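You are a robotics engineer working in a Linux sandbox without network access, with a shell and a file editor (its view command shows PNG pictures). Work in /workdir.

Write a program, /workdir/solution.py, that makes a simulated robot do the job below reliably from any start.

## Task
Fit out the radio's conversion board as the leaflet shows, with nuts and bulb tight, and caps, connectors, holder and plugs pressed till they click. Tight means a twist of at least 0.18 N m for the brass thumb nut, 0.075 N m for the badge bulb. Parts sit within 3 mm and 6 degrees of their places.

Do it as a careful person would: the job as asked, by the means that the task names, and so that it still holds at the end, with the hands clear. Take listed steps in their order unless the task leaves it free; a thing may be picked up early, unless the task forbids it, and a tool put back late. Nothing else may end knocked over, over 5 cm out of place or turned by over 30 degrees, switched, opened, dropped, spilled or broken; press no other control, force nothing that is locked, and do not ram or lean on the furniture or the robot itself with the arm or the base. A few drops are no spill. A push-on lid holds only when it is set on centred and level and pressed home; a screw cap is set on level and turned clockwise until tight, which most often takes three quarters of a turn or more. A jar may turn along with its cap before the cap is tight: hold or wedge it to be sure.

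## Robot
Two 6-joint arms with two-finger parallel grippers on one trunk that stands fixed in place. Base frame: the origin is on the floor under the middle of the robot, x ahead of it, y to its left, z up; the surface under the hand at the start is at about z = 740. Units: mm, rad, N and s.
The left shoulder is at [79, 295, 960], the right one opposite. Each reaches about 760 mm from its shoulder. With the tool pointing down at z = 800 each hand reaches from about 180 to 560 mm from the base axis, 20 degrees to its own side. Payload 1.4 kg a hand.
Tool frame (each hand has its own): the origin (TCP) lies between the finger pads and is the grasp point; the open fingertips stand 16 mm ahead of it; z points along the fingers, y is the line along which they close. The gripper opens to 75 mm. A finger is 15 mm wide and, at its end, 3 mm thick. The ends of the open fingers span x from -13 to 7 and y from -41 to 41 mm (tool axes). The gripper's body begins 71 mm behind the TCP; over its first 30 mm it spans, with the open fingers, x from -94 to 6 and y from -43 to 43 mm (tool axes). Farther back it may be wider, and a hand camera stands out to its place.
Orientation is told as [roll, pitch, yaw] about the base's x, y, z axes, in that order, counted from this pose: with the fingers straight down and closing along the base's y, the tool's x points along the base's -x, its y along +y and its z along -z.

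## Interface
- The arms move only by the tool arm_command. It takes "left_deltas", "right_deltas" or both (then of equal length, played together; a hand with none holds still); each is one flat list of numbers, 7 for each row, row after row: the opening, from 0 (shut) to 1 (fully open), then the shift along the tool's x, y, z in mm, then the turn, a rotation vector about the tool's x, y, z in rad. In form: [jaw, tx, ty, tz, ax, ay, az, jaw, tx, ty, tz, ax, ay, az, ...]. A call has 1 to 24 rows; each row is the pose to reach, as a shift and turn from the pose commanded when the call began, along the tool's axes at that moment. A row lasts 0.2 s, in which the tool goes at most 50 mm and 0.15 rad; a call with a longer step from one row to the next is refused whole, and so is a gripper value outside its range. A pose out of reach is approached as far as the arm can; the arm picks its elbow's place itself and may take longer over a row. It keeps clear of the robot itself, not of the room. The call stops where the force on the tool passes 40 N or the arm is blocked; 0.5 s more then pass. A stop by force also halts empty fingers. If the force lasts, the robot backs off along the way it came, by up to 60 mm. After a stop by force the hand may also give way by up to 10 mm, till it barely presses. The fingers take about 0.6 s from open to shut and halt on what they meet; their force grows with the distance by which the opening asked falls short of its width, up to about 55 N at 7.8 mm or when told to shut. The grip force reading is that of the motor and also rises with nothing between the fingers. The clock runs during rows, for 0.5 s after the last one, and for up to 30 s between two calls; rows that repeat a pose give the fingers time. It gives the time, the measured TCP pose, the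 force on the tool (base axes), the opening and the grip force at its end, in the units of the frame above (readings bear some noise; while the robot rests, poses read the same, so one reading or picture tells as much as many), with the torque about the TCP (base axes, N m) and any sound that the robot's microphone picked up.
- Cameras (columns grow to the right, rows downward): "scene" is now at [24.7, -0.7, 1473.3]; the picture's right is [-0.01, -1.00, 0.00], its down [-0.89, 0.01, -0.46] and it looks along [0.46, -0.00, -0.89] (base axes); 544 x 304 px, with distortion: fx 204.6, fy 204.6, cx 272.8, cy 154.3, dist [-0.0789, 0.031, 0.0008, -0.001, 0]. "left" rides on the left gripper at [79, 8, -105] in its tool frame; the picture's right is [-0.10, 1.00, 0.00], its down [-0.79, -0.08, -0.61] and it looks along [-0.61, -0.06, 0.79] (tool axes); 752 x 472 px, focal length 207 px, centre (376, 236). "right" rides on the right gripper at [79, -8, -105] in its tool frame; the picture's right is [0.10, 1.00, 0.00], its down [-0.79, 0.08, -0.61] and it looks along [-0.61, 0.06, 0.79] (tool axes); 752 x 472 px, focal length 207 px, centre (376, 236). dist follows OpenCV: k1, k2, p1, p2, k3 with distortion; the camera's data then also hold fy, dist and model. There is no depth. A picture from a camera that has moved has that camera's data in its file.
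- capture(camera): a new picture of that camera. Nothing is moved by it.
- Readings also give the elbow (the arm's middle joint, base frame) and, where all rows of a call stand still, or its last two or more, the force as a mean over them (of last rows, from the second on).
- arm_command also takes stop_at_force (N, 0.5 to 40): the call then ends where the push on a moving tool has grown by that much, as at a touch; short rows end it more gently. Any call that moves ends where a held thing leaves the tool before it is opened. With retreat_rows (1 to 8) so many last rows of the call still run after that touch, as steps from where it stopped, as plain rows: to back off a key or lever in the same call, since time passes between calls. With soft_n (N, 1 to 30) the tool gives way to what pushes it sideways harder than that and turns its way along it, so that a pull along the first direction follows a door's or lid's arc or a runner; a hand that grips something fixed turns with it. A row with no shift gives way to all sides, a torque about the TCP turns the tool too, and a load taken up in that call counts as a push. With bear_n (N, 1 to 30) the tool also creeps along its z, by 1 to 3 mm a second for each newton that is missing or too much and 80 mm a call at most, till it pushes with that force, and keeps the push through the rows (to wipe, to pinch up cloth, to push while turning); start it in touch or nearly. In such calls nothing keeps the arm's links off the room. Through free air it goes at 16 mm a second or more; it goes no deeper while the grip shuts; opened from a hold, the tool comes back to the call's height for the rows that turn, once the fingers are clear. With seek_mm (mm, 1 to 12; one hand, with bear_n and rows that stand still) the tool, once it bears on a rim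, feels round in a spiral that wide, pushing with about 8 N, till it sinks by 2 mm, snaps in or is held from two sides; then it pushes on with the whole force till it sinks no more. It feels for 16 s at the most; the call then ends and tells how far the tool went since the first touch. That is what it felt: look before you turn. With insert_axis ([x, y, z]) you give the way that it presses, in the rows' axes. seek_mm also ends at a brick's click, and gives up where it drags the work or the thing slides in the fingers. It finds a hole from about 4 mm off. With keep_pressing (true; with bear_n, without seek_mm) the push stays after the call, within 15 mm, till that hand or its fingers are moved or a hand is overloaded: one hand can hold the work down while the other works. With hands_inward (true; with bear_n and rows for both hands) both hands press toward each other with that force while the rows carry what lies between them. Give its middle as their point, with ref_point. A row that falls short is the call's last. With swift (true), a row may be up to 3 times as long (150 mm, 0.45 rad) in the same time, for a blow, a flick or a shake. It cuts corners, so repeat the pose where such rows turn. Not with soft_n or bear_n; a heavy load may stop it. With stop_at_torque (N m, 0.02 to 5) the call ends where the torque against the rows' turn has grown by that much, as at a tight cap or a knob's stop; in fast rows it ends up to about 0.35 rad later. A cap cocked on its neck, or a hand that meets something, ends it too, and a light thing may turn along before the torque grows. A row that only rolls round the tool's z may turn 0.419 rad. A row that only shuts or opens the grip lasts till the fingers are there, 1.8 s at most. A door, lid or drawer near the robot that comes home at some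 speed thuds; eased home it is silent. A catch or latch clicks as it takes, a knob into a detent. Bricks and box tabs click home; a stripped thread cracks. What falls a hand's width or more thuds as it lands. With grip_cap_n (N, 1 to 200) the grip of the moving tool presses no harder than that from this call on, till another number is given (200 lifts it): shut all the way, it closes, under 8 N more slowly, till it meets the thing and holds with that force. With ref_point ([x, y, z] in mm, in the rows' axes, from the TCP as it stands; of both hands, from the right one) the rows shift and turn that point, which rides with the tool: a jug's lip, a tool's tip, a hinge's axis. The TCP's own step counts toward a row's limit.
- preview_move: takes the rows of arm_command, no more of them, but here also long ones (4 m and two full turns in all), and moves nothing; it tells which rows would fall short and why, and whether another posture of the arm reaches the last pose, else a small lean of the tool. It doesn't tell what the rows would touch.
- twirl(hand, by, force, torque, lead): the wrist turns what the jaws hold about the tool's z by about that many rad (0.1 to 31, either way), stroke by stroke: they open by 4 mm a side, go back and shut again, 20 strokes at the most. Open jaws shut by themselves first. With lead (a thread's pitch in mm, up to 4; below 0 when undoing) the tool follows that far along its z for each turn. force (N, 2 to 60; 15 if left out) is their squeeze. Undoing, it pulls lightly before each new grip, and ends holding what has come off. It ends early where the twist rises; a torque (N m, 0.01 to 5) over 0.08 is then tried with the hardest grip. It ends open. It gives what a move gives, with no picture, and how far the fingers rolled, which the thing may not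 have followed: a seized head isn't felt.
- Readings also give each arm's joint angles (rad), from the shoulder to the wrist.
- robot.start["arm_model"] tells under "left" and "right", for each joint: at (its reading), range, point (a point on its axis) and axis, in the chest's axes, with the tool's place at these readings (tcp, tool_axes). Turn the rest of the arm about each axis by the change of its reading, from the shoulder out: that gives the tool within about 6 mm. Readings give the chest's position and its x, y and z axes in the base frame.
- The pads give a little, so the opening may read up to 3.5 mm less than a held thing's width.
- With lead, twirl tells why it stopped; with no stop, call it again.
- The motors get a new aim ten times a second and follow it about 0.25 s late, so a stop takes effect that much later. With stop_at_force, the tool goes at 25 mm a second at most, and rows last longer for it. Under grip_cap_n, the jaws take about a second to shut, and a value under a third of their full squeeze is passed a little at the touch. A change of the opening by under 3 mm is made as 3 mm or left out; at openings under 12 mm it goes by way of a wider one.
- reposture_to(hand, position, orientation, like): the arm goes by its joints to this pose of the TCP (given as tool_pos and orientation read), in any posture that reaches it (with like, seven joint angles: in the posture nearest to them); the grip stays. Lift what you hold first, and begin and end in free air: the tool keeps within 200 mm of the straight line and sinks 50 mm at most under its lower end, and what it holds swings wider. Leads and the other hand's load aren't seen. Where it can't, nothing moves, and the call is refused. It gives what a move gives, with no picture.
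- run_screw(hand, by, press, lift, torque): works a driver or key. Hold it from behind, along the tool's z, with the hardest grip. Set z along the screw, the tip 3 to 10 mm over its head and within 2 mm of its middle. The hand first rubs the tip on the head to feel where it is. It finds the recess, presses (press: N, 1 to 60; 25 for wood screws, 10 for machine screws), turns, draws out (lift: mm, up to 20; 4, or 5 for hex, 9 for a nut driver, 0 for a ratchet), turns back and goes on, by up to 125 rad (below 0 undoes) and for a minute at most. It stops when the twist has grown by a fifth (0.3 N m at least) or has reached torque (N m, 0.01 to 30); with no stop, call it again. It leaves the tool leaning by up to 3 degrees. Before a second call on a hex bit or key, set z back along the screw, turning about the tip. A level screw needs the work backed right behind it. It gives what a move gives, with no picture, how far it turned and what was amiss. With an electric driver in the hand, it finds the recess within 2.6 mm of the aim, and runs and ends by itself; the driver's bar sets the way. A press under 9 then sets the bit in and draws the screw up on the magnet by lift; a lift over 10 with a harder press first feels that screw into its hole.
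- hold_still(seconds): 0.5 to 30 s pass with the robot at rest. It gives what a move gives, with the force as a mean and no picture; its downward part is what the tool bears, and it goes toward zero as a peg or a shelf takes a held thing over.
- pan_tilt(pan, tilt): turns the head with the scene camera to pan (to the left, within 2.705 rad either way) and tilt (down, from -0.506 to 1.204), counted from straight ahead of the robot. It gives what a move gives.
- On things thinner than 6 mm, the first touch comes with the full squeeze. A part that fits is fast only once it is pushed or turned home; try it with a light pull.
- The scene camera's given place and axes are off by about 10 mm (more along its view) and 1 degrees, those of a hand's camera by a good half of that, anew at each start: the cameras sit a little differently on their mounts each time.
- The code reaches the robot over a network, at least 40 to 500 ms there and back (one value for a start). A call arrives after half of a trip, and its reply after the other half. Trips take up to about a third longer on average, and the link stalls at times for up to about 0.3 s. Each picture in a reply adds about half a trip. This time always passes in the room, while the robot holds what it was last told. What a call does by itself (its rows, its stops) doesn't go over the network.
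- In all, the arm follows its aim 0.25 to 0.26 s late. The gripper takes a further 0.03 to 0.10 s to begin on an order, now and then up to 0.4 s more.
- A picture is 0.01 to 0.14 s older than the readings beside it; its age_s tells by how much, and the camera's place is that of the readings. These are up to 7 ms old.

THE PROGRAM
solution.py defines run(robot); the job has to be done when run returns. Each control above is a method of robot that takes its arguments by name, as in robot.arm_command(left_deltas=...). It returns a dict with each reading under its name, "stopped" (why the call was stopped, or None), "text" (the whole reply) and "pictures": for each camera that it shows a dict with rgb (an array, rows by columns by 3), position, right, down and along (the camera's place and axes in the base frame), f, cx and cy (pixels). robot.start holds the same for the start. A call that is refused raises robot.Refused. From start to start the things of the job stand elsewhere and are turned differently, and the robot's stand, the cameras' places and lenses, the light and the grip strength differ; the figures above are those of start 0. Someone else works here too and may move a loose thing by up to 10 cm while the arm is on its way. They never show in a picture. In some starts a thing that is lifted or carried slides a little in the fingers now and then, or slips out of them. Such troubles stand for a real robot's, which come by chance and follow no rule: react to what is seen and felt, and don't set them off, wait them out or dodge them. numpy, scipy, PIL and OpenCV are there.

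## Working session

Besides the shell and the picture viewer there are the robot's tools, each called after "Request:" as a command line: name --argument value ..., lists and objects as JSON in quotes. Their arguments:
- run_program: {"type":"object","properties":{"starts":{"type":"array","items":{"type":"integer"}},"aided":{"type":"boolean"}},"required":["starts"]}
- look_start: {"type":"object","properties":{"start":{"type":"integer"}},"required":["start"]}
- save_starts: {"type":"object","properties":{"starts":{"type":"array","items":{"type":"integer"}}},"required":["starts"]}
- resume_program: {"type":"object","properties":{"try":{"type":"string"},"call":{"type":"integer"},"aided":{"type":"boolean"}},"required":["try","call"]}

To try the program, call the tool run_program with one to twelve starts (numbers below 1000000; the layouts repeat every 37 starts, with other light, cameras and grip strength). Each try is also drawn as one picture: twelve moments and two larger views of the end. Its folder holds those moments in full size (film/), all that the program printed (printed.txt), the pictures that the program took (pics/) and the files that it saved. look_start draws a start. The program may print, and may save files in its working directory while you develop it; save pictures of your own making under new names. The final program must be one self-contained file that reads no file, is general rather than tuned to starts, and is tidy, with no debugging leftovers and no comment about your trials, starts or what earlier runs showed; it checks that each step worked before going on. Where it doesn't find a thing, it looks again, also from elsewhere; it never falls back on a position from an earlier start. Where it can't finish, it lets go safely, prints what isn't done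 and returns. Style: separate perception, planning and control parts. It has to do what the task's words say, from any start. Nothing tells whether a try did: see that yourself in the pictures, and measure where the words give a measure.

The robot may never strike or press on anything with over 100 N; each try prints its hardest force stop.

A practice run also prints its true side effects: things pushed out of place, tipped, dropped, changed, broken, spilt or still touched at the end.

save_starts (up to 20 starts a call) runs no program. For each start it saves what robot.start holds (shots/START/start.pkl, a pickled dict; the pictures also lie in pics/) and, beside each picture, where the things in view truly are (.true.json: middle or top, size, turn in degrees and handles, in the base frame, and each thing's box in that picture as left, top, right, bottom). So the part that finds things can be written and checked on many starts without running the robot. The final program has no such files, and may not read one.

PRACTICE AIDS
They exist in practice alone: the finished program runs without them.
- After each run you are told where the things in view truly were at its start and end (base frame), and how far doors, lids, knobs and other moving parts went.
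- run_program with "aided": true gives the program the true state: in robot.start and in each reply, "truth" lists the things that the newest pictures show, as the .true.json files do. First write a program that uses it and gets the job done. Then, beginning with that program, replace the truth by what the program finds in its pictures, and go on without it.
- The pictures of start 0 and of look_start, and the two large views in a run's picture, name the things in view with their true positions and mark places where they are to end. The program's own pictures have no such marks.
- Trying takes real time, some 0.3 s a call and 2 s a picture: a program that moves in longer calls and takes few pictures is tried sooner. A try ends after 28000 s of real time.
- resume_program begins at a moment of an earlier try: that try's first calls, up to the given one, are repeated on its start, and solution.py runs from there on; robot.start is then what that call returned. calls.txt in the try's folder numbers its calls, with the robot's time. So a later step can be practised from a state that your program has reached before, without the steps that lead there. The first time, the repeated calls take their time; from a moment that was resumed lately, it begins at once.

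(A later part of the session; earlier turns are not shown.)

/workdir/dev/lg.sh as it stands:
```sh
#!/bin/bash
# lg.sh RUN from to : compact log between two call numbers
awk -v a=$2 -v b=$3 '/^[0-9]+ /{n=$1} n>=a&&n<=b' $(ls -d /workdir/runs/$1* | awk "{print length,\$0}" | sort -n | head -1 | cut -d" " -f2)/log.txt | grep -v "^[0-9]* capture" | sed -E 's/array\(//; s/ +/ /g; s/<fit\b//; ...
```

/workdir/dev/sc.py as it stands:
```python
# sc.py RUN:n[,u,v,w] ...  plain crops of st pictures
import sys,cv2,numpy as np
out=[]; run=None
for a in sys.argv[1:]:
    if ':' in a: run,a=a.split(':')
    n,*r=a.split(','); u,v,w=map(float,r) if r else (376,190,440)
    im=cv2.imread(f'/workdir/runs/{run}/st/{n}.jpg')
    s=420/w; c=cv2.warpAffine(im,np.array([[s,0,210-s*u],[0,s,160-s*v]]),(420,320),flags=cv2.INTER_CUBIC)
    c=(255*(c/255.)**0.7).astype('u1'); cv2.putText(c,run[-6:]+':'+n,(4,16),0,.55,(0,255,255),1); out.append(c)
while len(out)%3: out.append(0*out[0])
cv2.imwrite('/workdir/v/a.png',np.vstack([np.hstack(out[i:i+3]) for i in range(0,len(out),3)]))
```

```bash
cd /workdir; cat src/i_job.py
```

```text
# ======================================================================================
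# The job
# ======================================================================================

@dataclass(eq=False)
class Place:
    """Where the leaflet wants a part: on the board, or on the part in another place."""
    kind: Kind
    on: object
    at: tuple
    part: Thing = None
    turns: float = 0.0      # how far the part has been screwed in
    fast: bool = False      # clicked home or screwed tight
    tried: bool = False     # whether a part has been brought to it

    @property
    def host(self):
        return self.on.part if isinstance(self.on, Place) else self.on

    @property
    def pose(self):
        return self.host.pose @ pose(p=self.at)

    @property
    def height(self):
        """How far over its seat the part should stand by now."""
        thread = self.kind.thread
        return max(self.kind.stop - self.turns * thread.pitch, 0) if thread else 0.0

    @property
    def leeway(self):
        """How far aside and how much too high the part may stand, and still get home."""
        kind = self.kind
        if kind.thread:
            return 5.5, 3.2 + kind.stop - self.height
        if kind.clicks:
            return max(2.8, kind.high[2] / 9), np.clip(0.65 * kind.entry, 3, kind.stop + 1.5)
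        return 2.8, 2.6

    def vacate(self):
        """Takes the part to be loose again, and gives it."""
        part, self.part, self.turns = self.part, None, 0.0
        part.hand_to(None)
        return part

    @property
    def done(self):
        return self.part is not None and (self.fast or not (self.kind.clicks or self.kind.thread))


def leaflet_steps(board):
    amp, holder = Place(AMP, board, (*AMP_AT, BOARD_TOP + 14)), Place(HOLDER, board, (*SEAT_AT, 16))
    posts = [AMP_AT + xy for xy in AMP_HOLES]
    return [*[Place(SPACER, board, (*xy, BOARD_TOP)) for xy in posts], amp,
            *[Place(CAP, board, (*xy, BOARD_TOP + 14 + PCB)) for xy in posts],
            *[Place(TERMINAL, amp, (*xy, PCB)) for xy in SOCKETS_AT],
            Place(SUPPLY, board, (*TRAY_AT, BOARD_TOP)), Place(BAR, board, (*TRAY_AT, BOARD_TOP + 32)),
            *[Place(NUT, board, (*xy, BOARD_TOP + 44)) for xy in STUDS_AT],
            Place(PLUG, amp, (*JACK_AT, 4)),
            *[Place(LEVER, board, (*xy, BOARD_TOP)) for xy in CLIPS_AT],
            holder, Place(BULB, holder, (0, 0, 27))]


class Job:
    """Works through the leaflet."""
    TRIES = 8

    def __init__(self, robot):
        self.fitter = Fitter(robot)
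        self.scene, self.planner = self.fitter.scene, self.fitter.planner
        self.places = leaflet_steps(self.scene.board)

    def attempt(self, action, *args):
        """Does a step; after trouble, gets the hands clear and tries it another way."""
        self.planner.setbacks, self.planner.booked = [], {}
        for n in range(self.TRIES):
            try:
                return action(*args)
            except Trouble as trouble:
                self.fitter.recover(trouble)
                if n == self.TRIES - 1:
                    raise

    def choose(self, kind):
        """A loose part of the kind; it is looked for if none is known."""
        scene, board = self.scene, self.scene.board.middle
        self.fitter.review(scene.surplus())
        if not scene.loose(kind):
            lost = [t.middle for t in scene.parts if t.kind is kind and not t.known]
            self.fitter.search(kind, scene.cord_root[0] if kind is PLUG else [*lost, board][0])
        return min(scene.loose(kind), key=lambda t: norm(t.middle - board) / 1000 + 2 * self.planner.blur(()))

    def plan(self, find_leg, thing, *goal):
        """A leg for the thing; if there seems to be none, its surroundings get a closer look."""
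        self.fitter.regain_board()
        try:
            return find_leg(thing, *goal)
        except Trouble:
            self.scene.survey(self.fitter.observe(thing.middle, 100 + thing.kind.radius))
            raise

    def complete(self):
        """Looks for the parts that have not been seen yet."""
        self.fitter.review(self.scene.surplus())
        for kind in LOOSE_KINDS:
            if kind in self.scene.missing() and kind is not STAND:
                with suppress(Trouble):
                    self.fitter.search(kind, self.scene.board.middle)

    def bring_near(self, thing):
        for _ in range(3):
            if is_far(thing):
                self.fitter.inspect(thing)
            way = is_far(thing) and self.planner.drag(thing)
            if way:
                self.fitter.drag(thing, *way)
            if not thing.known:
                raise Trouble(f"the {thing.kind.name} has rolled away")

    def carry(self, thing, leg):
        self.fitter.lay(self.fitter.pick(thing, leg), leg.end)

    def move(self, thing):
        """Lays a part in the open; the plug is lifted so that its cord clears the studs."""
        self.bring_near(thing)
        hand = self.fitter.pick(thing, self.plan(self.planner.haul, thing))
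        if thing.kind is PLUG and norm(thing.middle - self.scene.cord_root[0]) < CORD_LENGTH - 60:
            hand.rise(100)
        self.fitter.lay(hand)

    def gather(self, kind):
        """Moves into the open those parts of a kind to which the board's fittings would bar the way."""
        for thing in self.scene.loose(kind):
            if thing.loose and self.planner.hemmed_in(thing, [FITTINGS] + [CORD_ARCH] * (kind not in (CAP, TERMINAL))):
                self.move(thing)

    def clear_lane(self, kind):
        """Moves the parts of a kind from where the supply's cord will come to lie."""
        for thing in self.scene.loose(kind):
            if thing.loose and self.scene.off_lane(apply(thing.pose, kind.corners)).min() < 0:
                self.move(thing)

    def clear_cord(self, place):
        """Where the cord has come to lie along the supply, lifts the plug over the studs on to
        the mat. If that fails twice, or the plug would catch on the cord's root, the supply is
        taken out and set in anew."""
        if place.part and len(self.planner.setbacks) in (2, 5):
            self.move(place.vacate())
        if not place.part:
            self.fit(place)
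        for _ in range(3):
            tangled, plug = self.fitter.cord_by(place.part), self.choose(PLUG)
            root, outward = self.scene.cord_root
            if norm((plug.middle - root - 10 * outward)[:2]) < 32:
                self.move(place.vacate())
                break
            if not tangled and (plug.middle - root) @ outward > 15:
                return
            self.move(plug)
        raise Trouble("the cord stays in the way")

    def untangle(self, thing):
        """Gets the cord away from a part that is to be taken, by moving the plug or else the part."""
        for _ in range(2):
            if not self.fitter.cord_by(thing):
                return
            plug = None if len(self.planner.setbacks) % 2 else self.choose(PLUG)
            self.move(plug if plug and self.planner.has_room_for(plug) else thing)
        if thing.kind is not SUPPLY and self.fitter.cord_by(thing):
            raise Trouble(f"the cord lies on the {thing.kind.name}")

    def draw_out_cord(self):
        """Pulls the cord straight by its plug, so that it neither lies under the supply nor winds round it."""
        plug = self.choose(PLUG)
        self.fitter.inspect(plug)
        hand = self.fitter.pick(plug, self.plan(self.planner.haul, plug))
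        hand.rise(50)
        self.fitter.travel(hand, self.planner.taut(hand.arm, plug, hand.balls))
        self.fitter.lay(hand)
        view = self.fitter.observe(self.scene.cord_root[0], 200)
        for supply in self.scene.loose(SUPPLY):
            supply.forget()
        self.scene.survey(view)

    def right(self, supply):
        """Brings the supply from its side into the open, and tips it over till its label is on top."""
        if len(self.planner.setbacks) < 5:
            self.carry(supply, self.plan(self.planner.by_its_edge, supply, False))
            self.draw_out_cord()
        for _ in range(4):
            supply = self.choose(SUPPLY)
            self.fitter.find_label(supply)
            if supply.pose[2, 2] > 0.7:
                return
            self.carry(supply, self.plan(self.planner.by_its_edge, supply, True))
        raise Trouble("the power supply does not come to lie flat")

    def fetch(self, place):
        """Gives a hand that holds a part as the place needs it."""
        thing = self.choose(place.kind)
        if thing.kind is SUPPLY and place.tried and len(self.planner.setbacks) % 2:
            self.draw_out_cord()
        for n in range(6):
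            if n > 1:
                self.scene.survey(self.fitter.observe((thing.middle + place.pose[:3, 3]) / 2, 200))
            if not thing.loose:
                thing = self.choose(place.kind)
            self.bring_near(thing)
            if thing.kind.rests[0] is not UPRIGHT or thing.pose[2, 2] < 0.7:
                self.fitter.inspect(thing)
            if thing.kind is SUPPLY and thing.pose[2, 2] < 0.7:
                self.right(thing)
            if thing.kind.cord_free and len(self.planner.setbacks) < 6:
                self.untangle(thing)
            leg = self.plan(self.planner.next_leg, thing, place.pose)
            if n and leg.end is None:
                leg, in_the_way = self.plan(self.planner.leg_with_room, thing, place.pose)
                for part in in_the_way:
                    self.move(part)
            hand = self.fitter.pick(thing, leg)
            if leg.lean is not None:
                return hand
            self.fitter.lay(hand, leg.end)
        raise Trouble(f"the {place.kind.name} cannot be turned the right way")

    def confirm(self, place):
        """Checks that the part stands in its place, by one clear sight or two fair ones."""
        thing, kind, scene, sights, last = place.part, place.kind, self.scene, 0, None
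        aside, over = place.leeway
        spread = np.array([1, 1, 2, DEG, DEG, DEG]) * (aside / 2.8 if kind.clicks and not place.fast else 1)
        for view in self.fitter.views_of(thing):
            scene.track_board(view)
            seat = shifted(aligned(kind, place.pose, thing.pose), place.height * UP)
            thing.put(seat, spread, place.host)
            clear = scene.track(view, thing, share=0.66)
            seen = clear or scene.track(view, thing, share=0.4)
            off = apply(thing.pose, kind.corners) - apply(seat, kind.corners)
            if seen and abs(off.mean(0)[:2]).max() < aside and abs(off[:, 2]).max() < over:
                sights += 2 if clear else 1
            if sights > 1 or place.fast:
                return
            if clear or seen and scene.shows_at(view, thing):
                last = thing.pose
        place.vacate().forget()
        if last is not None:
            thing.put(last, np.repeat([2, 3 * DEG], 3))
        raise Trouble(f"the {kind.name} is not in its place")

    def reclaim(self, place):
        """Sees whether a part that has been lost stands in its place."""
        kind = place.kind
        sight = slant(kind, (-1) ** len(self.planner.setbacks))
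        view = self.fitter.observe(apply(place.pose, kind.middle), 110 + 2.5 * kind.radius, sight=sight)
        thing = self.scene.spare(kind)
        self.scene.track_board(view)
        last = thing.pose
        thing.put(shifted(place.pose, kind.stop / 2 * UP), [1, 1, 1 + kind.stop / 2, DEG, DEG, DEG], place.host)
        if self.scene.shows_at(view, thing):
            place.part = thing
        else:
            thing.put(last, at_rest(kind, last, 20, 20 * DEG))
            thing.forget()

    def fit(self, place):
        if place.part is None and place.tried and place.kind in self.scene.missing():
            self.reclaim(place)
        if place.part is None:
            hand, place.tried = self.fetch(place), True
            place.fast = self.fitter.set_in(hand, place)
        self.confirm(place)
        if place.kind.clicks and not place.fast:
            place.fast = any(self.fitter.press_home(place, force) for force in (28, 36))
        if place.kind.clicks and not place.fast:
            self.confirm(place)
            place.fast = place.part.pose[2, 3] < place.pose[2, 3] + 0.9
            if not place.fast:
                place.vacate()
                raise Trouble(f"the {place.kind.name} does not click")
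        if place.kind is PLUG:
            self.planner.reserved = [CORD_ARCH]
        if not place.kind.thread:
            place.part.constrain(aligned(place.kind, place.pose, place.part.pose),
                                 [0.7, 0.7, 0.1, 0.1 * DEG, 0.1 * DEG, DEG], against=place.host)

    def run_down(self, place):
        """Screws a nut down to just over the bar, which would tip if it were clamped at one end."""
        if self.planner.setbacks:
            self.fit(place)
        self.fitter.screw(place, (place.height - 1.3) / place.kind.thread.pitch)

    def tighten(self, place):
        if self.planner.setbacks:
            self.fit(place)
        place.fast = self.fitter.screw(place, place.height / place.kind.thread.pitch + 3)
        if not place.fast:
            raise Trouble(f"the {place.kind.name} does not get tight")

    def steps(self):
        nuts = [place for place in self.places if place.kind is NUT]
        yield from ((step,) for step in (self.fitter.find_board, self.fitter.explore, self.complete))
        yield from ((self.gather, kind) for kind in (BAR, LEVER, BULB, HOLDER, NUT, TERMINAL, CAP))
        for place in self.places:
            if place.kind is SUPPLY:
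                yield from ((self.clear_lane, kind) for kind in AFTER_SUPPLY)
            yield self.fit, place
            if place.kind is SUPPLY:
                yield from ((self.clear_cord, place), (self.fit, place))
            if place is nuts[0]:
                yield self.run_down, place
            elif place.kind.thread:
                yield self.tighten, place
            if place is nuts[1]:
                yield from ((self.tighten, nut) for nut in nuts)

    def run(self):
        for action, *args in self.steps():
            try:
                self.attempt(action, *args)
            except Trouble as trouble:
                if action not in (self.gather, self.clear_lane, self.clear_cord):
                    print(f"Stopped: {trouble}.")
                    break
        for hand in self.fitter.hands.values():
            with suppress(Trouble):
                self.fitter.park(hand)
        left = [place.kind.name for place in self.places if not place.done]
        print(f"Not done: {', '.join(left)}." if left else "The board is fitted out.")


def run(robot):
    Job(robot).run()
```

```bash
cd /workdir; cat src/h_skills.py
```

```text
# ======================================================================================
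# Control: handling parts
# ======================================================================================

class Fitter:
    """Looks, picks, lays, sets in, presses and screws with either hand."""
    PECKS = 6

    def __init__(self, robot):
        self.robot, self.scene = robot, Scene(robot.start)
        self.planner = Planner(self.scene)
        self.hands = {arm: Hand(robot, self.scene, arm) for arm in self.scene.arms.values()}
        self.finger_views = dict.fromkeys(self.hands, 0)

    # ---- travelling and looking

    def park(self, hand):
        if not hand.parked:
            hand.jaw = 1.0
            hand.follow(self.planner.path(hand.arm, hand.parking, hand.balls))
            hand.parked = True

    def travel(self, hand, target):
        for other in self.hands.values():
            if other is not hand:
                self.park(other)
        if hand.held and hand.held.kind is SUPPLY:
            way = self.planner.lead_in(hand.arm, target, hand.balls, hand.held, hand.leg.trailing)
            if way:
                hand.follow(way, 0.5)
                hand.leg.trailing = True
        try:
            hand.follow(self.planner.path(hand.arm, target, hand.balls))
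        except Trouble as trouble:
            trouble.tool = target
            raise

    def come_over(self, hand, target):
        """Goes to target(), a pose on the board, after a look from above the board's fittings."""
        for _ in range(3):
            meant = target()
            self.travel(hand, self.planner.raised(hand.arm, meant, hand.balls, TABLE + STUD_TOP + 10))
            view = hand.look()
            seen = self.scene.track_board(view)
            if hand.held:
                self.scene.track_held(view, hand.held)
            if seen is False:
                raise Trouble("the board is not where it was")
            if norm(target()[:3, 3] - meant[:3, 3]) < 8:
                return hand.glide(target(), 0.4)
        raise Trouble("the board does not keep still")

    def observe(self, point, distance, arm=None, sight=-UP):
        self.regain_board()
        return self._look_at(point, distance, arm, sight)

    def _look_at(self, point, distance, arm, sight):
        arm, tool = self.planner.viewpoint(point, distance, arm, sight)
        hand = self.hands[arm]
        hand.jaw = 1.0
        self.travel(hand, tool)
        view = hand.look()
        if self.finger_views[arm] < 4:
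            self.finger_views[arm] += bool(self.scene.track_fingers(view))
        return view

    def views_of(self, thing):
        """Pictures of a thing: first from where a hand is, then from two sides."""
        hand = min(self.hands.values(), key=lambda h: norm(h.arm.pose[:3, 3] - thing.middle))
        yield hand.look()
        for side in (1, -1):
            yield self.observe(thing.middle, 110 + 1.5 * thing.kind.radius, sight=slant(thing.kind, side))

    def find_board(self):
        for hand in self.hands.values():
            if self.scene.board.known:
                self.park(hand)
            else:
                hand.follow([hand.arm.reach(hand.parking)[0]])
                hand.parked = True
        for pan, tilt in ((0, 1.0), (0.15, 0.85), (-0.15, 1.15)):
            self.robot.pan_tilt(pan=pan, tilt=tilt)
            if self.scene.overview(self.robot.capture(camera="scene")["pictures"]["scene"]):
                return
        raise Trouble("the board is not to be seen")

    def regain_board(self):
        """Where the board has been missed, looks for it from above, in the end with the head camera."""
        for side in (1, -1):
            if self.scene.board_missed:
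                sight = unit(np.array([0.35, 0.5 * side, -1]))
                self.scene.track_board(self._look_at(self.scene.board.middle, 290, None, sight))
        if self.scene.board_missed:
            self.find_board()

    def _outlooks(self, arm):
        return self.scene.board.pose[:3, 3] + np.array(
            [(-130, 100, 0), (-90, 280, 0), (80, 280, 0), (-60, 400, 0)]) * (1, arm.side, 1)

    def explore(self):
        """Looks over the board and the whole mat with both hands."""
        scene = self.scene
        for arm in self.hands:
            for attempt in range(5):
                sight = unit(np.array([0.35, 0.5 * arm.side * (-1) ** attempt, -1]))
                if scene.track_board(self._look_at(scene.board.middle, 270, arm, sight)) and attempt:
                    break
            for point in self._outlooks(arm):
                scene.survey(self.observe(point, 270, arm))

    def search(self, kind, near):
        """Looks from `near` outward till all things of the kind are found."""
        around = near * (1, 1, 0) + TABLE * UP + np.array([(0, 0, 0), (-70, 0, 0), (40, 70, 0), (40, -70, 0)])
        corners = self.scene.board.pose[:3, 3] + np.array([(0, 0, 0), (230, 300, 0), (230, -300, 0)])
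        farther = np.vstack([*map(self._outlooks, self.hands), corners])
        for point in [*around, *sorted(farther, key=lambda p: norm(p - near))]:
            with suppress(Trouble):
                self.scene.survey(self.observe(point, 180 if norm(point - near) < 100 else 250))
            self.review(self.scene.surplus())
            if self.scene.loose(kind) and kind not in self.scene.missing():
                return
        self.review(t for t in self.scene.parts if t.loose and not self.scene.loose(kind))
        if not self.scene.loose(kind):
            raise Trouble(f"no {kind.name} is to be found")

    def review(self, things):
        """Takes a close look at things that may have been mistaken."""
        for thing in things:
            with suppress(Trouble):
                self.inspect(thing)

    def inspect(self, thing):
        """Takes a close look from above, to be sure which way round a part lies."""
        radius, grain = thing.kind.radius, thing.grain
        for distance in (85, 70):
            if thing.known and not thing.inspected:
                view, thing.grain = self.observe(thing.middle, distance + 1.6 * radius), np.inf
                self.scene.survey(view, 1.2)
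                thing.inspected, grain = thing.grain < 0.55 + radius / 120, min(thing.grain, grain)
        thing.grain = grain
        if not thing.known:
            raise Trouble(f"the {thing.kind.name} is not where it was")

    def find_label(self, supply):
        """Settles which way round the supply lies, by a look at the face that is best seen."""
        def roll_over():
            supply.put(twist(np.r_[0, 0, 0, np.pi * supply.pose[:3, 0]], supply.middle) @ supply.pose,
                       at_rest(SUPPLY, supply.pose, 2, 2 * DEG))

        if supply.pose[:3, 2] @ (shoulder(1) - supply.middle) < 0:
            roll_over()
        view = self.observe(supply.middle, 150, sight=-unit(supply.pose[:3, 2] + 0.8 * UP))
        if not self.scene.track(view, supply, 2):
            supply.forget()
            self.scene.survey(view)
            raise Trouble("the power supply does not lie as it seemed")
        if not self.scene.label_shows(view, supply):
            roll_over()

    def cord_by(self, thing):
        """Looks from above whether the cord is in the way of taking a part."""
        view = self.observe(thing.middle, 140 + thing.kind.radius)
        self.scene.survey(view)
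        if not thing.known:
            raise Trouble(f"the {thing.kind.name} is not where it was")
        return self.scene.cord_by(view, thing)

    # ---- taking and leaving

    def drag(self, thing, arm, first, last):
        """Draws a far part nearer under the back of a finger."""
        hand, believed = self.hands[arm], thing.middle
        self.travel(hand, shifted(first, 45 * UP))
        hand.close(20)
        for height in (24, 12):
            view = hand.look()
            self.scene.track_around(view, thing)
            self.scene.track(view, thing, 1)
            hand.glide(shifted(first, thing.middle - believed + height * UP), 0.3)
        hand.glide(shifted(first, thing.middle - believed), 0.12)
        hand.trace(line(hand.arm.pose, shifted(last, thing.middle - believed)), 0.12, push=2)
        hand.rise(40)
        thing.forget()
        self.scene.survey(hand.look())
        if not thing.known:
            self.scene.survey(self.observe(apply(last, (0, 0, FINGER[0, 0])), 120))

    def pick(self, thing, leg):
        scene, hand, kind = self.scene, self.hands[leg.arm], thing.kind

        def grasp():
            return aligned(kind, squared(thing), leg.start) @ leg.grasp

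        hand.jaw = min(leg.gap / FULL_GAP, 1.0)
        self.travel(hand, shifted(grasp(), 30 * UP))
        view = hand.look()
        scene.track_around(view, thing)
        if not (scene.track(view, thing, 0.5, 0.6, 12) is not False or scene.track(view, thing, 3)
                or scene.track_propped(view, thing)):
            thing.known = False
            scene.survey(view)
            raise Trouble(f"the {kind.name} is not where it was")
        if not self.planner.can_take(hand.arm, grasp(), leg.gap, thing):
            raise Trouble(f"the {kind.name} cannot be taken as planned")
        hand.glide(shifted(grasp(), 16 * UP))
        hand.glide(shifted(grasp(), 0.5 * UP), 0.25)
        view = hand.look()
        scene.track_around(view, thing)
        scene.track(view, thing, 0.2)
        hand.settle(grasp(), tolerance=1.4)
        if hand.bears and hand.arm.pose[2, 3] > grasp()[2, 3] + 3.5:
            raise Trouble(f"the fingers do not get down round the {kind.name}")
        hand.close(kind.squeeze)
        leg.start = aligned(kind, squared(thing), leg.start)
        scene.mat |= scene.footprint(kind, thing.pose, 10)
        self._take_hold(hand, thing, leg)
        for plug in scene.loose(PLUG) if kind is SUPPLY else ():
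            leg.trailing = apply(inv(thing.pose), plug.middle)[0] < CORD_ROOT[0] - 25
            plug.forget()
        hand.rise(25)
        if not hand.grips(leg.width):
            raise Trouble(f"the {kind.name} is not held right")
        scene.track_held(hand.look(), thing)
        return hand

    @staticmethod
    def _take_hold(hand, thing, leg):
        """Follows how the closing fingers have turned and centred a part."""
        tool, pinched = hand.arm.pose, leg.width is None
        if pinched:
            turned = in_line(thing.kind, leg.start, leg.start @ leg.grasp, hand.arm.gap)
            thing.local = turned @ inv(leg.start) @ thing.pose
            leg.grasp, leg.width = inv(turned) @ leg.start @ leg.grasp, hand.arm.gap + 1
        thing.hand_to(hand.arm)
        hand.held, hand.leg = thing, leg
        thing.loosen([1.1, 3, 0.4, 5 * DEG, 1 * DEG, 5 * DEG], tool[:3, :3])
        thing.constrain(tool @ inv(leg.grasp), [99, 0.1, 99, 0.4 * DEG, 99, 0.4 * DEG], tool[:3, :3], hand.arm)
        if pinched:
            thing.loosen([3, 3, 2, 4 * DEG, 4 * DEG, 10 * DEG])

    @staticmethod
    def let_go(hand, host=None):
        """Opens and withdraws. A loose plug gets more room, as its cord turns it between the fingers."""
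        thing, hand.held = hand.held, None
        thing.hand_to(host)
        hand.open(hand.arm.gap + RELEASE_PLAY + (14 if thing.kind is PLUG and host is None else 1.5))
        hand.withdraw(thing.kind.retreat)

    def lay(self, hand, where=None):
        """Sets the held part down at a pose on the mat, and sees how it comes to rest."""
        scene, thing = self.scene, hand.held
        if where is None:
            where = self.planner.resting_place(thing, hand.leg)

        def tool(height):
            level = where @ hand.leg.grasp
            part = level @ thing.local
            M = shifted(level, apply(where, thing.kind.middle) - apply(part, thing.kind.middle))
            under = min(apply(M @ thing.local, thing.kind.corners)[:, 2].min(), lowest(M, gripper_balls(hand.arm.gap)))
            return shifted(M, (height + scene.floor_under(M[:3, 3]) - under) * UP)

        self.travel(hand, tool(20))
        view = hand.look()
        scene.track_board(view)
        if not hand.grips(hand.arm.gap):
            raise Trouble(f"the {thing.kind.name} has slipped")
        scene.track_held(view, thing)
        hand.glide(tool(4), 0.25)
        if hand.bears and thing.kind.radius > 40:
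            raise Trouble(f"something lies under the {thing.kind.name}")
        hand.glide(tool(0.3), 0.1)
        self.let_go(hand)
        rest = settled(thing.kind, thing.pose, scene.floor_under(thing.middle))
        thing.put(rest, at_rest(thing.kind, rest, 3, 6 * DEG))
        thing.inspected &= thing.kind is not PLUG
        scene.mat &= ~scene.footprint(thing.kind, thing.pose, 5)
        view = hand.look()
        if not scene.track(view, thing):
            thing.known = False
            scene.survey(view)

    def recover(self, trouble):
        """Gets both hands empty and clear, whatever went wrong."""
        busy = max(self.hands.values(), key=lambda hand: not hand.parked)
        self.planner.setbacks.append(busy.arm.pose if trouble.tool is None else trouble.tool)
        for hand in self.hands.values():
            if hand.held and hand.arm.gap > 4:
                hand.held.inspected = False
                with suppress(Trouble):
                    hand.rise(hand.held.kind.entry + 8, 0.2)
                    self.lay(hand)
            if hand.held:
                hand.held.forget()
                hand.held = None
            if not hand.parked:
                with suppress(Trouble):
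                    hand.open(max(hand.arm.gap + RELEASE_PLAY, 20))
                    hand.glide(self.planner.raised(hand.arm, hand.arm.pose, hand.balls, TABLE + 50), 0.3)
        with suppress(Trouble):
            self.regain_board()

    # ---- fitting

    def set_in(self, hand, place):
        """Lowers the held part into its place and lets go; tells whether it clicked. Where it
        lands on the rim, it is lifted and tried again where the opening most likely is."""
        thing, kind, free_way = hand.held, place.kind, place.kind.entry - place.kind.stop

        def goal():
            return aligned(kind, place.pose, hand.leg.end) @ hand.leg.lean

        def tool(height, aside=(0, 0)):
            return shifted(goal(), (*aside, height)) @ inv(thing.local)

        def offset():
            return thing.pose[:3, 3] - goal()[:3, 3]

        def entered():
            return free_way < 3 or offset()[2] < kind.entry - min(5, 0.4 * kind.entry)

        self.come_over(hand, lambda: tool(kind.entry + 12))
        self._sight(hand, place)
        search = RimSearch(kind.capture, thing.doubt(place.host, thing.pose[:3, 3])[:2, :2])
        for peck in range(self.PECKS):
            if not self.planner.can_take(hand.arm, tool(kind.stop), hand.leg.width, thing):
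                raise Trouble(f"the {kind.name} cannot be set in as it is held")
            hand.glide(tool(kind.entry + 3, search.aim), 0.15)
            self._sight(hand, place)
            hand.settle(tool(kind.entry + 3, search.aim), thing.local[:3, 3])
            clicks, tried = hand.clicks, offset()[:2]
            hand.glide(tool(kind.entry - min(free_way + 2.5, 8), search.aim), 0.12, 0)
            if not entered() and hand.force[2] < 5:
                hand.glide(tool(kind.entry - min(free_way + 2.5, 8) - 3.5, search.aim), 0.1, 0)
            if entered():
                if free_way > 7:
                    hand.glide(tool(kind.stop - 1.5, search.aim), 0.15, 0)
                if kind.clicks and hand.clicks == clicks:
                    hand.press(thing.local[:3, 3], offset()[2] + 4, 28 if peck < 2 else 33)
                if hand.clicks == clicks:
                    self._sight(hand, place)
                inside = min(kind.entry - 2, 5) if kind.clicks else kind.entry - min(0.62 * free_way - 0.6, 9)
                aside = max(kind.capture + 2.5, 0.7 * kind.clicks * kind.high[:2].min())
                if hand.clicks > clicks or offset()[2] < inside and norm(offset()[:2]) < aside:
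                    place.part = thing
                    self.let_go(hand, place.host)
                    return hand.clicks > clicks
            search.missed(tried)
            hand.glide(tool(kind.entry + 7, search.aim), 0.2, 0)
        raise Trouble(f"the {kind.name} does not go in")

    def _sight(self, hand, place):
        """Sees where the held part and its place are."""
        scene, view = self.scene, hand.look()
        seen = scene.track_board(view)
        for thing in scene.things:
            if thing.parent is scene.board and thing.kind is AMP:
                seen = scene.track(view, thing, 0.15, 0.45, 16) or scene.track(view, thing, 1) or seen
        if seen is False:
            raise Trouble("the board is not where it was")
        if not hand.grips(hand.leg.width):
            raise Trouble(f"the {place.kind.name} has slipped")
        scene.track_held(view, hand.held)

    def press_home(self, place, force):
        """Presses a part that stands in its place with the shut fingertips; True on a click."""
        thing = place.part
        arm, poke, point = self.planner.poke(thing, place.pose)
        hand = self.hands[arm]

        def tool(height):
            return shifted(place.pose @ poke, (thing.pose[2, 3] - place.pose[2, 3] + height) * UP)

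        self.travel(hand, tool(30))
        hand.close(20)
        self.come_over(hand, lambda: tool(12))
        self.scene.track(hand.look(), thing)
        hand.settle(tool(4), point)
        clicks = hand.clicks
        hand.glide(tool(-2), 0.1, 0)
        clicked = hand.clicks > clicks or hand.press(point, place.kind.stop + 5, force)
        hand.rise(25)
        return clicked

    def screw(self, place, turns):
        """Turns a part clockwise, stroke by stroke; True if it is tight within so many turns."""
        scene, thing, thread = self.scene, place.part, place.kind.thread
        arm, stroke, width = self.planner.stroke(thing, place.pose)
        hand, sweep = self.hands[arm], (len(stroke) - 1) * STROKE_STEP / (2 * np.pi)

        def tools(height=0.0):
            return shifted(place.pose @ stroke, (place.height + height) * UP)

        hand.jaw = (width + STROKE_PLAY) / FULL_GAP
        self.come_over(hand, lambda: tools(20)[0])
        goal, firmness, frictions = place.turns + turns, 0, []
        for n in count():
            if n % 4 == 0:
                scene.track_board(hand.look())
                hand.glide(tools(3 if n else 8)[0], 0.2)
                hand.settle(tools()[0], tolerance=1.4)
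            hand.close(thread.squeeze)
            if not hand.grips(width):
                raise Trouble(f"the {thing.kind.name} is not between the fingers")
            push = thread.push * (place.height < thread.pitch)
            stopped = hand.trace(tools(-0.7)[1:], 0.4 if firmness else 1.0, push=push, stop_at_torque=thread.limit)
            reached = int(norm(tools()[:, :3, :3] - arm.pose[:3, :3], axis=(1, 2)).argmin())
            place.turns += sweep * reached / (len(stroke) - 1)
            hard = stopped and reached <= 2 or n > 0 and hand.moment[2] - np.mean(frictions) > thread.tight
            firmness = firmness + 1 + hard if stopped or hard else 0
            if push:
                hand.trace(tools()[reached:reached + 1], 0.5)
            hand.open(width + STROKE_PLAY)
            if firmness >= 3 or place.turns >= goal and not firmness:
                hand.rise(25)
                return firmness >= 3
            hand.trace(tools()[reached::-1], 1.1)
            frictions.append(np.clip(-hand.moment[2], 0, 0.1))
```

```bash
cd /workdir/dev; python sc.py 060_start274:116 118 121 394 404; ./lg.sh 060_start274 60 135 | cut -c1-220 | head -120
```

```text
61 184s l park<travel<_look_at 14 [284.4 482.5 995.5] F [2.5 1.4 2.3]  gap 75.0 0.1
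62 187s r travel<_look_at<observe 11 [629.2 -311.2 908.8] F [-7.1 -0.8 0.2]  gap 75.0 0.0
 fit board 325 0.78 2 [1.4 -1.9 -0.5 -0.1 -0.1 -0.2]
64 192s r park<travel<_look_at 11 [292.3 -475.1 997.3] F [3.8 -2.8 2.6]  gap 75.0 0.2
65 195s l travel<_look_at<observe 10 [472.8 295.2 860.8] F [-4.2 -1.6 0. ]  gap 75.0 0.1
67 200s l park<travel<_look_at 10 [282. 479.9 993. ] F [4.2 3.2 2.7]  gap 75.0 0.0
68 204s r travel<_look_at<observe 12 [466.1 -362.7 860.1] F [-5.5 2.4 0.8]  gap 75.0 0.0
70 209s r park<travel<_look_at 12 [291.1 -474.1 996.3] F [4.8 -2.2 1.2]  gap 75.0 0.1
71 213s l travel<_look_at<observe 15 [719.1 263.5 875. ] F [-10.3 0.5 -0.7]  gap 75.0 0.0
73 218s l park<travel<_look_at 15 [282.4 485.5 992.8] F [3. 1.1 1.8]  gap 75.0 0.1
74 222s r travel<_look_at<observe 13 [693.7 -331.1 888.7] F [3.2 0.4 1.6]  gap 75.0 0.0
76 226s r park<travel<_look_at 13 [294.7 -476.7 998.1] F [3.9 -2.5 1.9]  gap 75.0 0.1
77 230s l travel<_look_at<observe 14 [475.4 405. 862.6] F [-2.9 -0.7 0.6]  gap 75.0 0.1
79 236s l park<travel<_look_at 14 [283.5 481.2 994.3] F [2.9 2.3 1. ]  gap 75.0 0.0
80 240s r travel<_look_at<observe 16 [473.5 -466.8 859.9] F [-2.8 2. 0.5]  gap 75.0 0.0
CHECKPOINT 81
STEP gather clamp bar
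STEP gather lever connector
STEP gather bulb
STEP gather lamp holder
STEP gather thumb nut
STEP gather terminal block
STEP gather cap
82 246s r park<travel<_look_at 16 [291.9 -473. 996.9] F [2.1 -1.8 1.3]  gap 75.0 0.1
83 250s l travel<_look_at<observe 19 [656. 4.8 868.1] F [-2.5 1.7 0.4]  gap 75.0 0.1
 fit board 363 0.82 4 [0.3 1.6 1.3 0. -0. 0.2]
85 253s l travel<_look_at<observe 3 [666. 6.7 817.7] F [-8.3 4.9 0.3]  gap 75.0 0.1
 fit board 584 0.83 6 [-1.3 -0.1 0.3 0. 0.2 -0.1]
 LEG drag [702. -10. 746.] right [9. -1. 1.] tilt 50.0 room 0.020142290038383377
87 260s l park<travel<drag 20 [279.5 485.4 989.8] F [3.5 2.8 1.4]  gap 75.0 0.0
88 265s r travel<drag<bring_near 20 [700.1 2.6 800.8] F [-3.6 -1.9 1.6]  gap 75.0 0.0
89 271s r close<drag<bring_near 2 [701.2 2.1 800.4] F [-1.41 -0.72 0.2 ]  gap 0.0 0.1
 fit board 662 0.68 26 [1.2 -0.9 2. 0.7 -0.3 0.1]
 fit board 663 0.68 19 [1.2 -0.9 2. 0.7 -0.4 0.1]
 fit cap 50 0.93 5 [2.6 -5.1 -4.9 0. -0. 2.2]
91 274s r glide<drag<bring_near 3 [703.4 -1.9 780. ] F [-7.4 -3. 1.7]  gap 0.0 0.1
 fit board 475 0.61 16 [-0.7 -0.6 -1.1 0.9 0.5 -0.2]
 fit cap 54 0.90 4 [3.4 -1.2 -2.7 -0.2 0.6 -1.4]
93 276s r glide<drag<bring_near 3 [703.8 -1.8 766.8] F [-6.3 -3.3 1.8]  gap 0.0 0.0
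94 278s r glide<drag<bring_near 4 [707.9 1.8 760.2] F [-6. -3.5 3.4]  gap 0.0 0.0
95 281s r drag<bring_near<move 13 [692.8 3.2 760.2] F [6.1 3.1 2.5]  gap 0.0 0.0
96 283s r glide<rise<drag 5 [692.3 1.6 794.2] F [7.5 4.5 -2.6]  gap 0.0 0.1
 fit board 664 0.53 25 [1.2 -0.6 1.6 0.6 0.1 -0.1]
 fit board 692 0.69 8 [1.4 1.3 2.6 0.1 -0.3 0.2]
 DRAGGED True [690. -10. 746.]
98 290s r park<travel<_look_at 20 [292.2 -476.6 999.3] F [2.4 -2.1 0. ]  gap 74.7 0.1
99 294s l travel<_look_at<observe 18 [646.9 17.4 871.1] F [0.9 -0.6 1.4]  gap 75.0 0.1
 fit board 568 0.78 7 [0.8 3. 0.5 0.3 -0.1 -0. ]
101 297s l travel<_look_at<observe 3 [658.9 15.5 820.8] F [-7.7 3.8 0.9]  gap 75.0 0.1
 fit board 615 0.65 2 [-0.2 -0.5 0.6 -0. 0.1 -0.1]
 LEG drag [690. -9. 746.] right [18. -2. 1.] tilt 50.0 room 0.043042470164836956
103 304s l park<travel<drag 20 [282.2 482.7 992.2] F [1.8 0.8 0. ]  gap 75.0 0.0
104 309s r travel<drag<bring_near 20 [699.4 3.5 799.1] F [-6.6 -3.6 1.7]  gap 74.7 0.1
105 315s r close<drag<bring_near 2 [700.1 2.2 798.2] F [0.23 0.05 -0.34]  gap 0.0 0.1
 fit board 654 0.55 20 [1.8 0.8 3.1 0.1 -0.7 0.1]
 fit board 654 0.55 20 [1.8 0.8 3.1 0.1 -0.8 0.2]
 fit cap 53 0.94 8 [1.7 -4.9 -5.6 0.1 -0.3 -0.5]
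107 318s r glide<drag<bring_near 3 [701. -0.7 783.5] F [3.6 2.5 -0.1]  gap 0.0 0.1
 fit board 536 0.71 8 [-0.3 -0.6 -0.4 0.1 0.1 -0.2]
 fit cap 57 0.88 4 [3.2 -1.5 -2.9 0. -0. -0.1]
109 320s r glide<drag<bring_near 3 [700.7 -0.3 769.3] F [1.1 0.2 0.8]  gap 0.0 0.1
110 322s r glide<drag<bring_near 4 [701.1 -0.2 756.7] F [-10.8 -5.3 3. ]  gap 0.0 0.1
111 325s r drag<bring_near<move 11 [685.6 1. 756.6] F [8.3 4.4 -0.4]  gap 0.0 0.1
112 327s r glide<rise<drag 5 [687.3 -3. 794.2] F [7. 4.1 -2.2]  gap 0.0 0.1
 fit board 834 0.62 5 [0.4 0.7 1.3 0.3 -0.2 -0.1]
114 333s r park<travel<_look_at 20 [291.9 -474.5 1003.1] F [-0.4 0.5 -1.6]  gap 74.7 0.0
115 338s l travel<_look_at<observe 19 [660.2 10.9 860.7] F [-7.7 3.9 0.1]  gap 75.0 0.1
 fit board 389 0.84 8 [-0.1 2.9 0.7 0.2 -0. -0. ]
 DRAGGED True [675. -10. 746.]
 LEG cap [675. -10. 746.] left yaw -10 tilt 44 askew 38.25 lean -0.38 axis [0.38 -0.83 -0.41]
117 343s l travel<pick<move 7 [673.6 1.1 788.5] F [-10.1 3.9 2. ]  gap 38.1 0.0
 fit board 723 0.82 5 [-0.4 -0.9 0.6 -0.1 0.2 -0.2]
 fit cap 25 1.00 1 [1.1 -0.6 -0.6 -0.2 0.8 -0.6]
119 346s l glide<pick<move 2 [672.2 -1.9 777.8] F [-10.7 5. 1.6]  gap 38.1 0.8
120 347s l glide<pick<move 3 [672. -3. 767.6] F [3.6 -1.3 7. ]  gap 37.8 0.0
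 fit board 669 0.84 4 [-0.5 -0.8 0.1 -0.1 -0. -0.1]
122 350s l settle<pick<move 3 [671.6 -3.5 766.1] F [-11.2 5.7 9.7]  gap 38.1 0.1
123 351s l settle<pick<move 4 [672. -3.2 766.5] F [-7.9 4.8 10.1]  gap 37.8 0.0
124 353s l settle<pick<move 4 [671.9 -3.2 767. ] F [-3.3 2.8 8. ]  gap 37.8 0.0
125 355s l settle<pick<move 4 [671.9 -3.5 767.7] F [-0.3 2.1 4.7]  gap 38.1 0.0
126 356s l close<pick<move 2 [685.7 5.5 774.7] F [-1.05 2.92 5.53]  gap 4.5 52.8
127 358s l glide<rise<pick 5 [683.9 14.3 784.8] F [-4.6 2.4 -4. ]  gap 0.0 52.2
 TROUBLE the cap is not held right
128 360s l open<recover<do 1 [681. 4.5 790.8] F [5.19 -1.6 -2.43]  gap 20.1 0.0
129 362s l glide<recover<do 4 [679.9 0.3 811.2] F [1. -0.2 -2.6]  gap 20.1 0.1
CHECKPOINT 129
STEP fit 0 spacer
 LEG spacer [705. -127. 747.] right yaw 30 tilt 50 -> yaw 32 tilt 50 final lean -0.00 width 12
130 368s l park<travel<pick 20 [285.8 487.3 991.4] F [1.7 2.1 0.8]  gap 75.0 0.0
131 372s r travel<pick<fetch 17 [701.4 -120.5 785.9] F [-4.5 -0.8 1.6]  gap 25.8 0.1
 fit board 703 0.41 33 [-0.1 0.4 -0.5 0.5 0.3 -0.6]
 fit board 719 0.64 10 [-2.7 -3.6 0.7 -0.1 0. -2. ]
 fit spacer 52 0.79 3 [0.8 -0. 0.4 0.3 -0.2 0.4]
133 374s r glide<pick<fetch 3 [703. -125.8 769.9] F [-8.3 -0.3 2. ]  gap 25.8 0.1
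134 376s r glide<pick<fetch 3 [703.2 -124. 755.1] F [-8.8 -2. 2.5]  gap 25.8 0.1
 fit board 365 0.61 8 [-0.3 1.5 0.3 0. 0.1 -0.1]
 fit spacer 33 0.76 2 [2.6 2. -0.6 -0.3 0.3 0.3]
```

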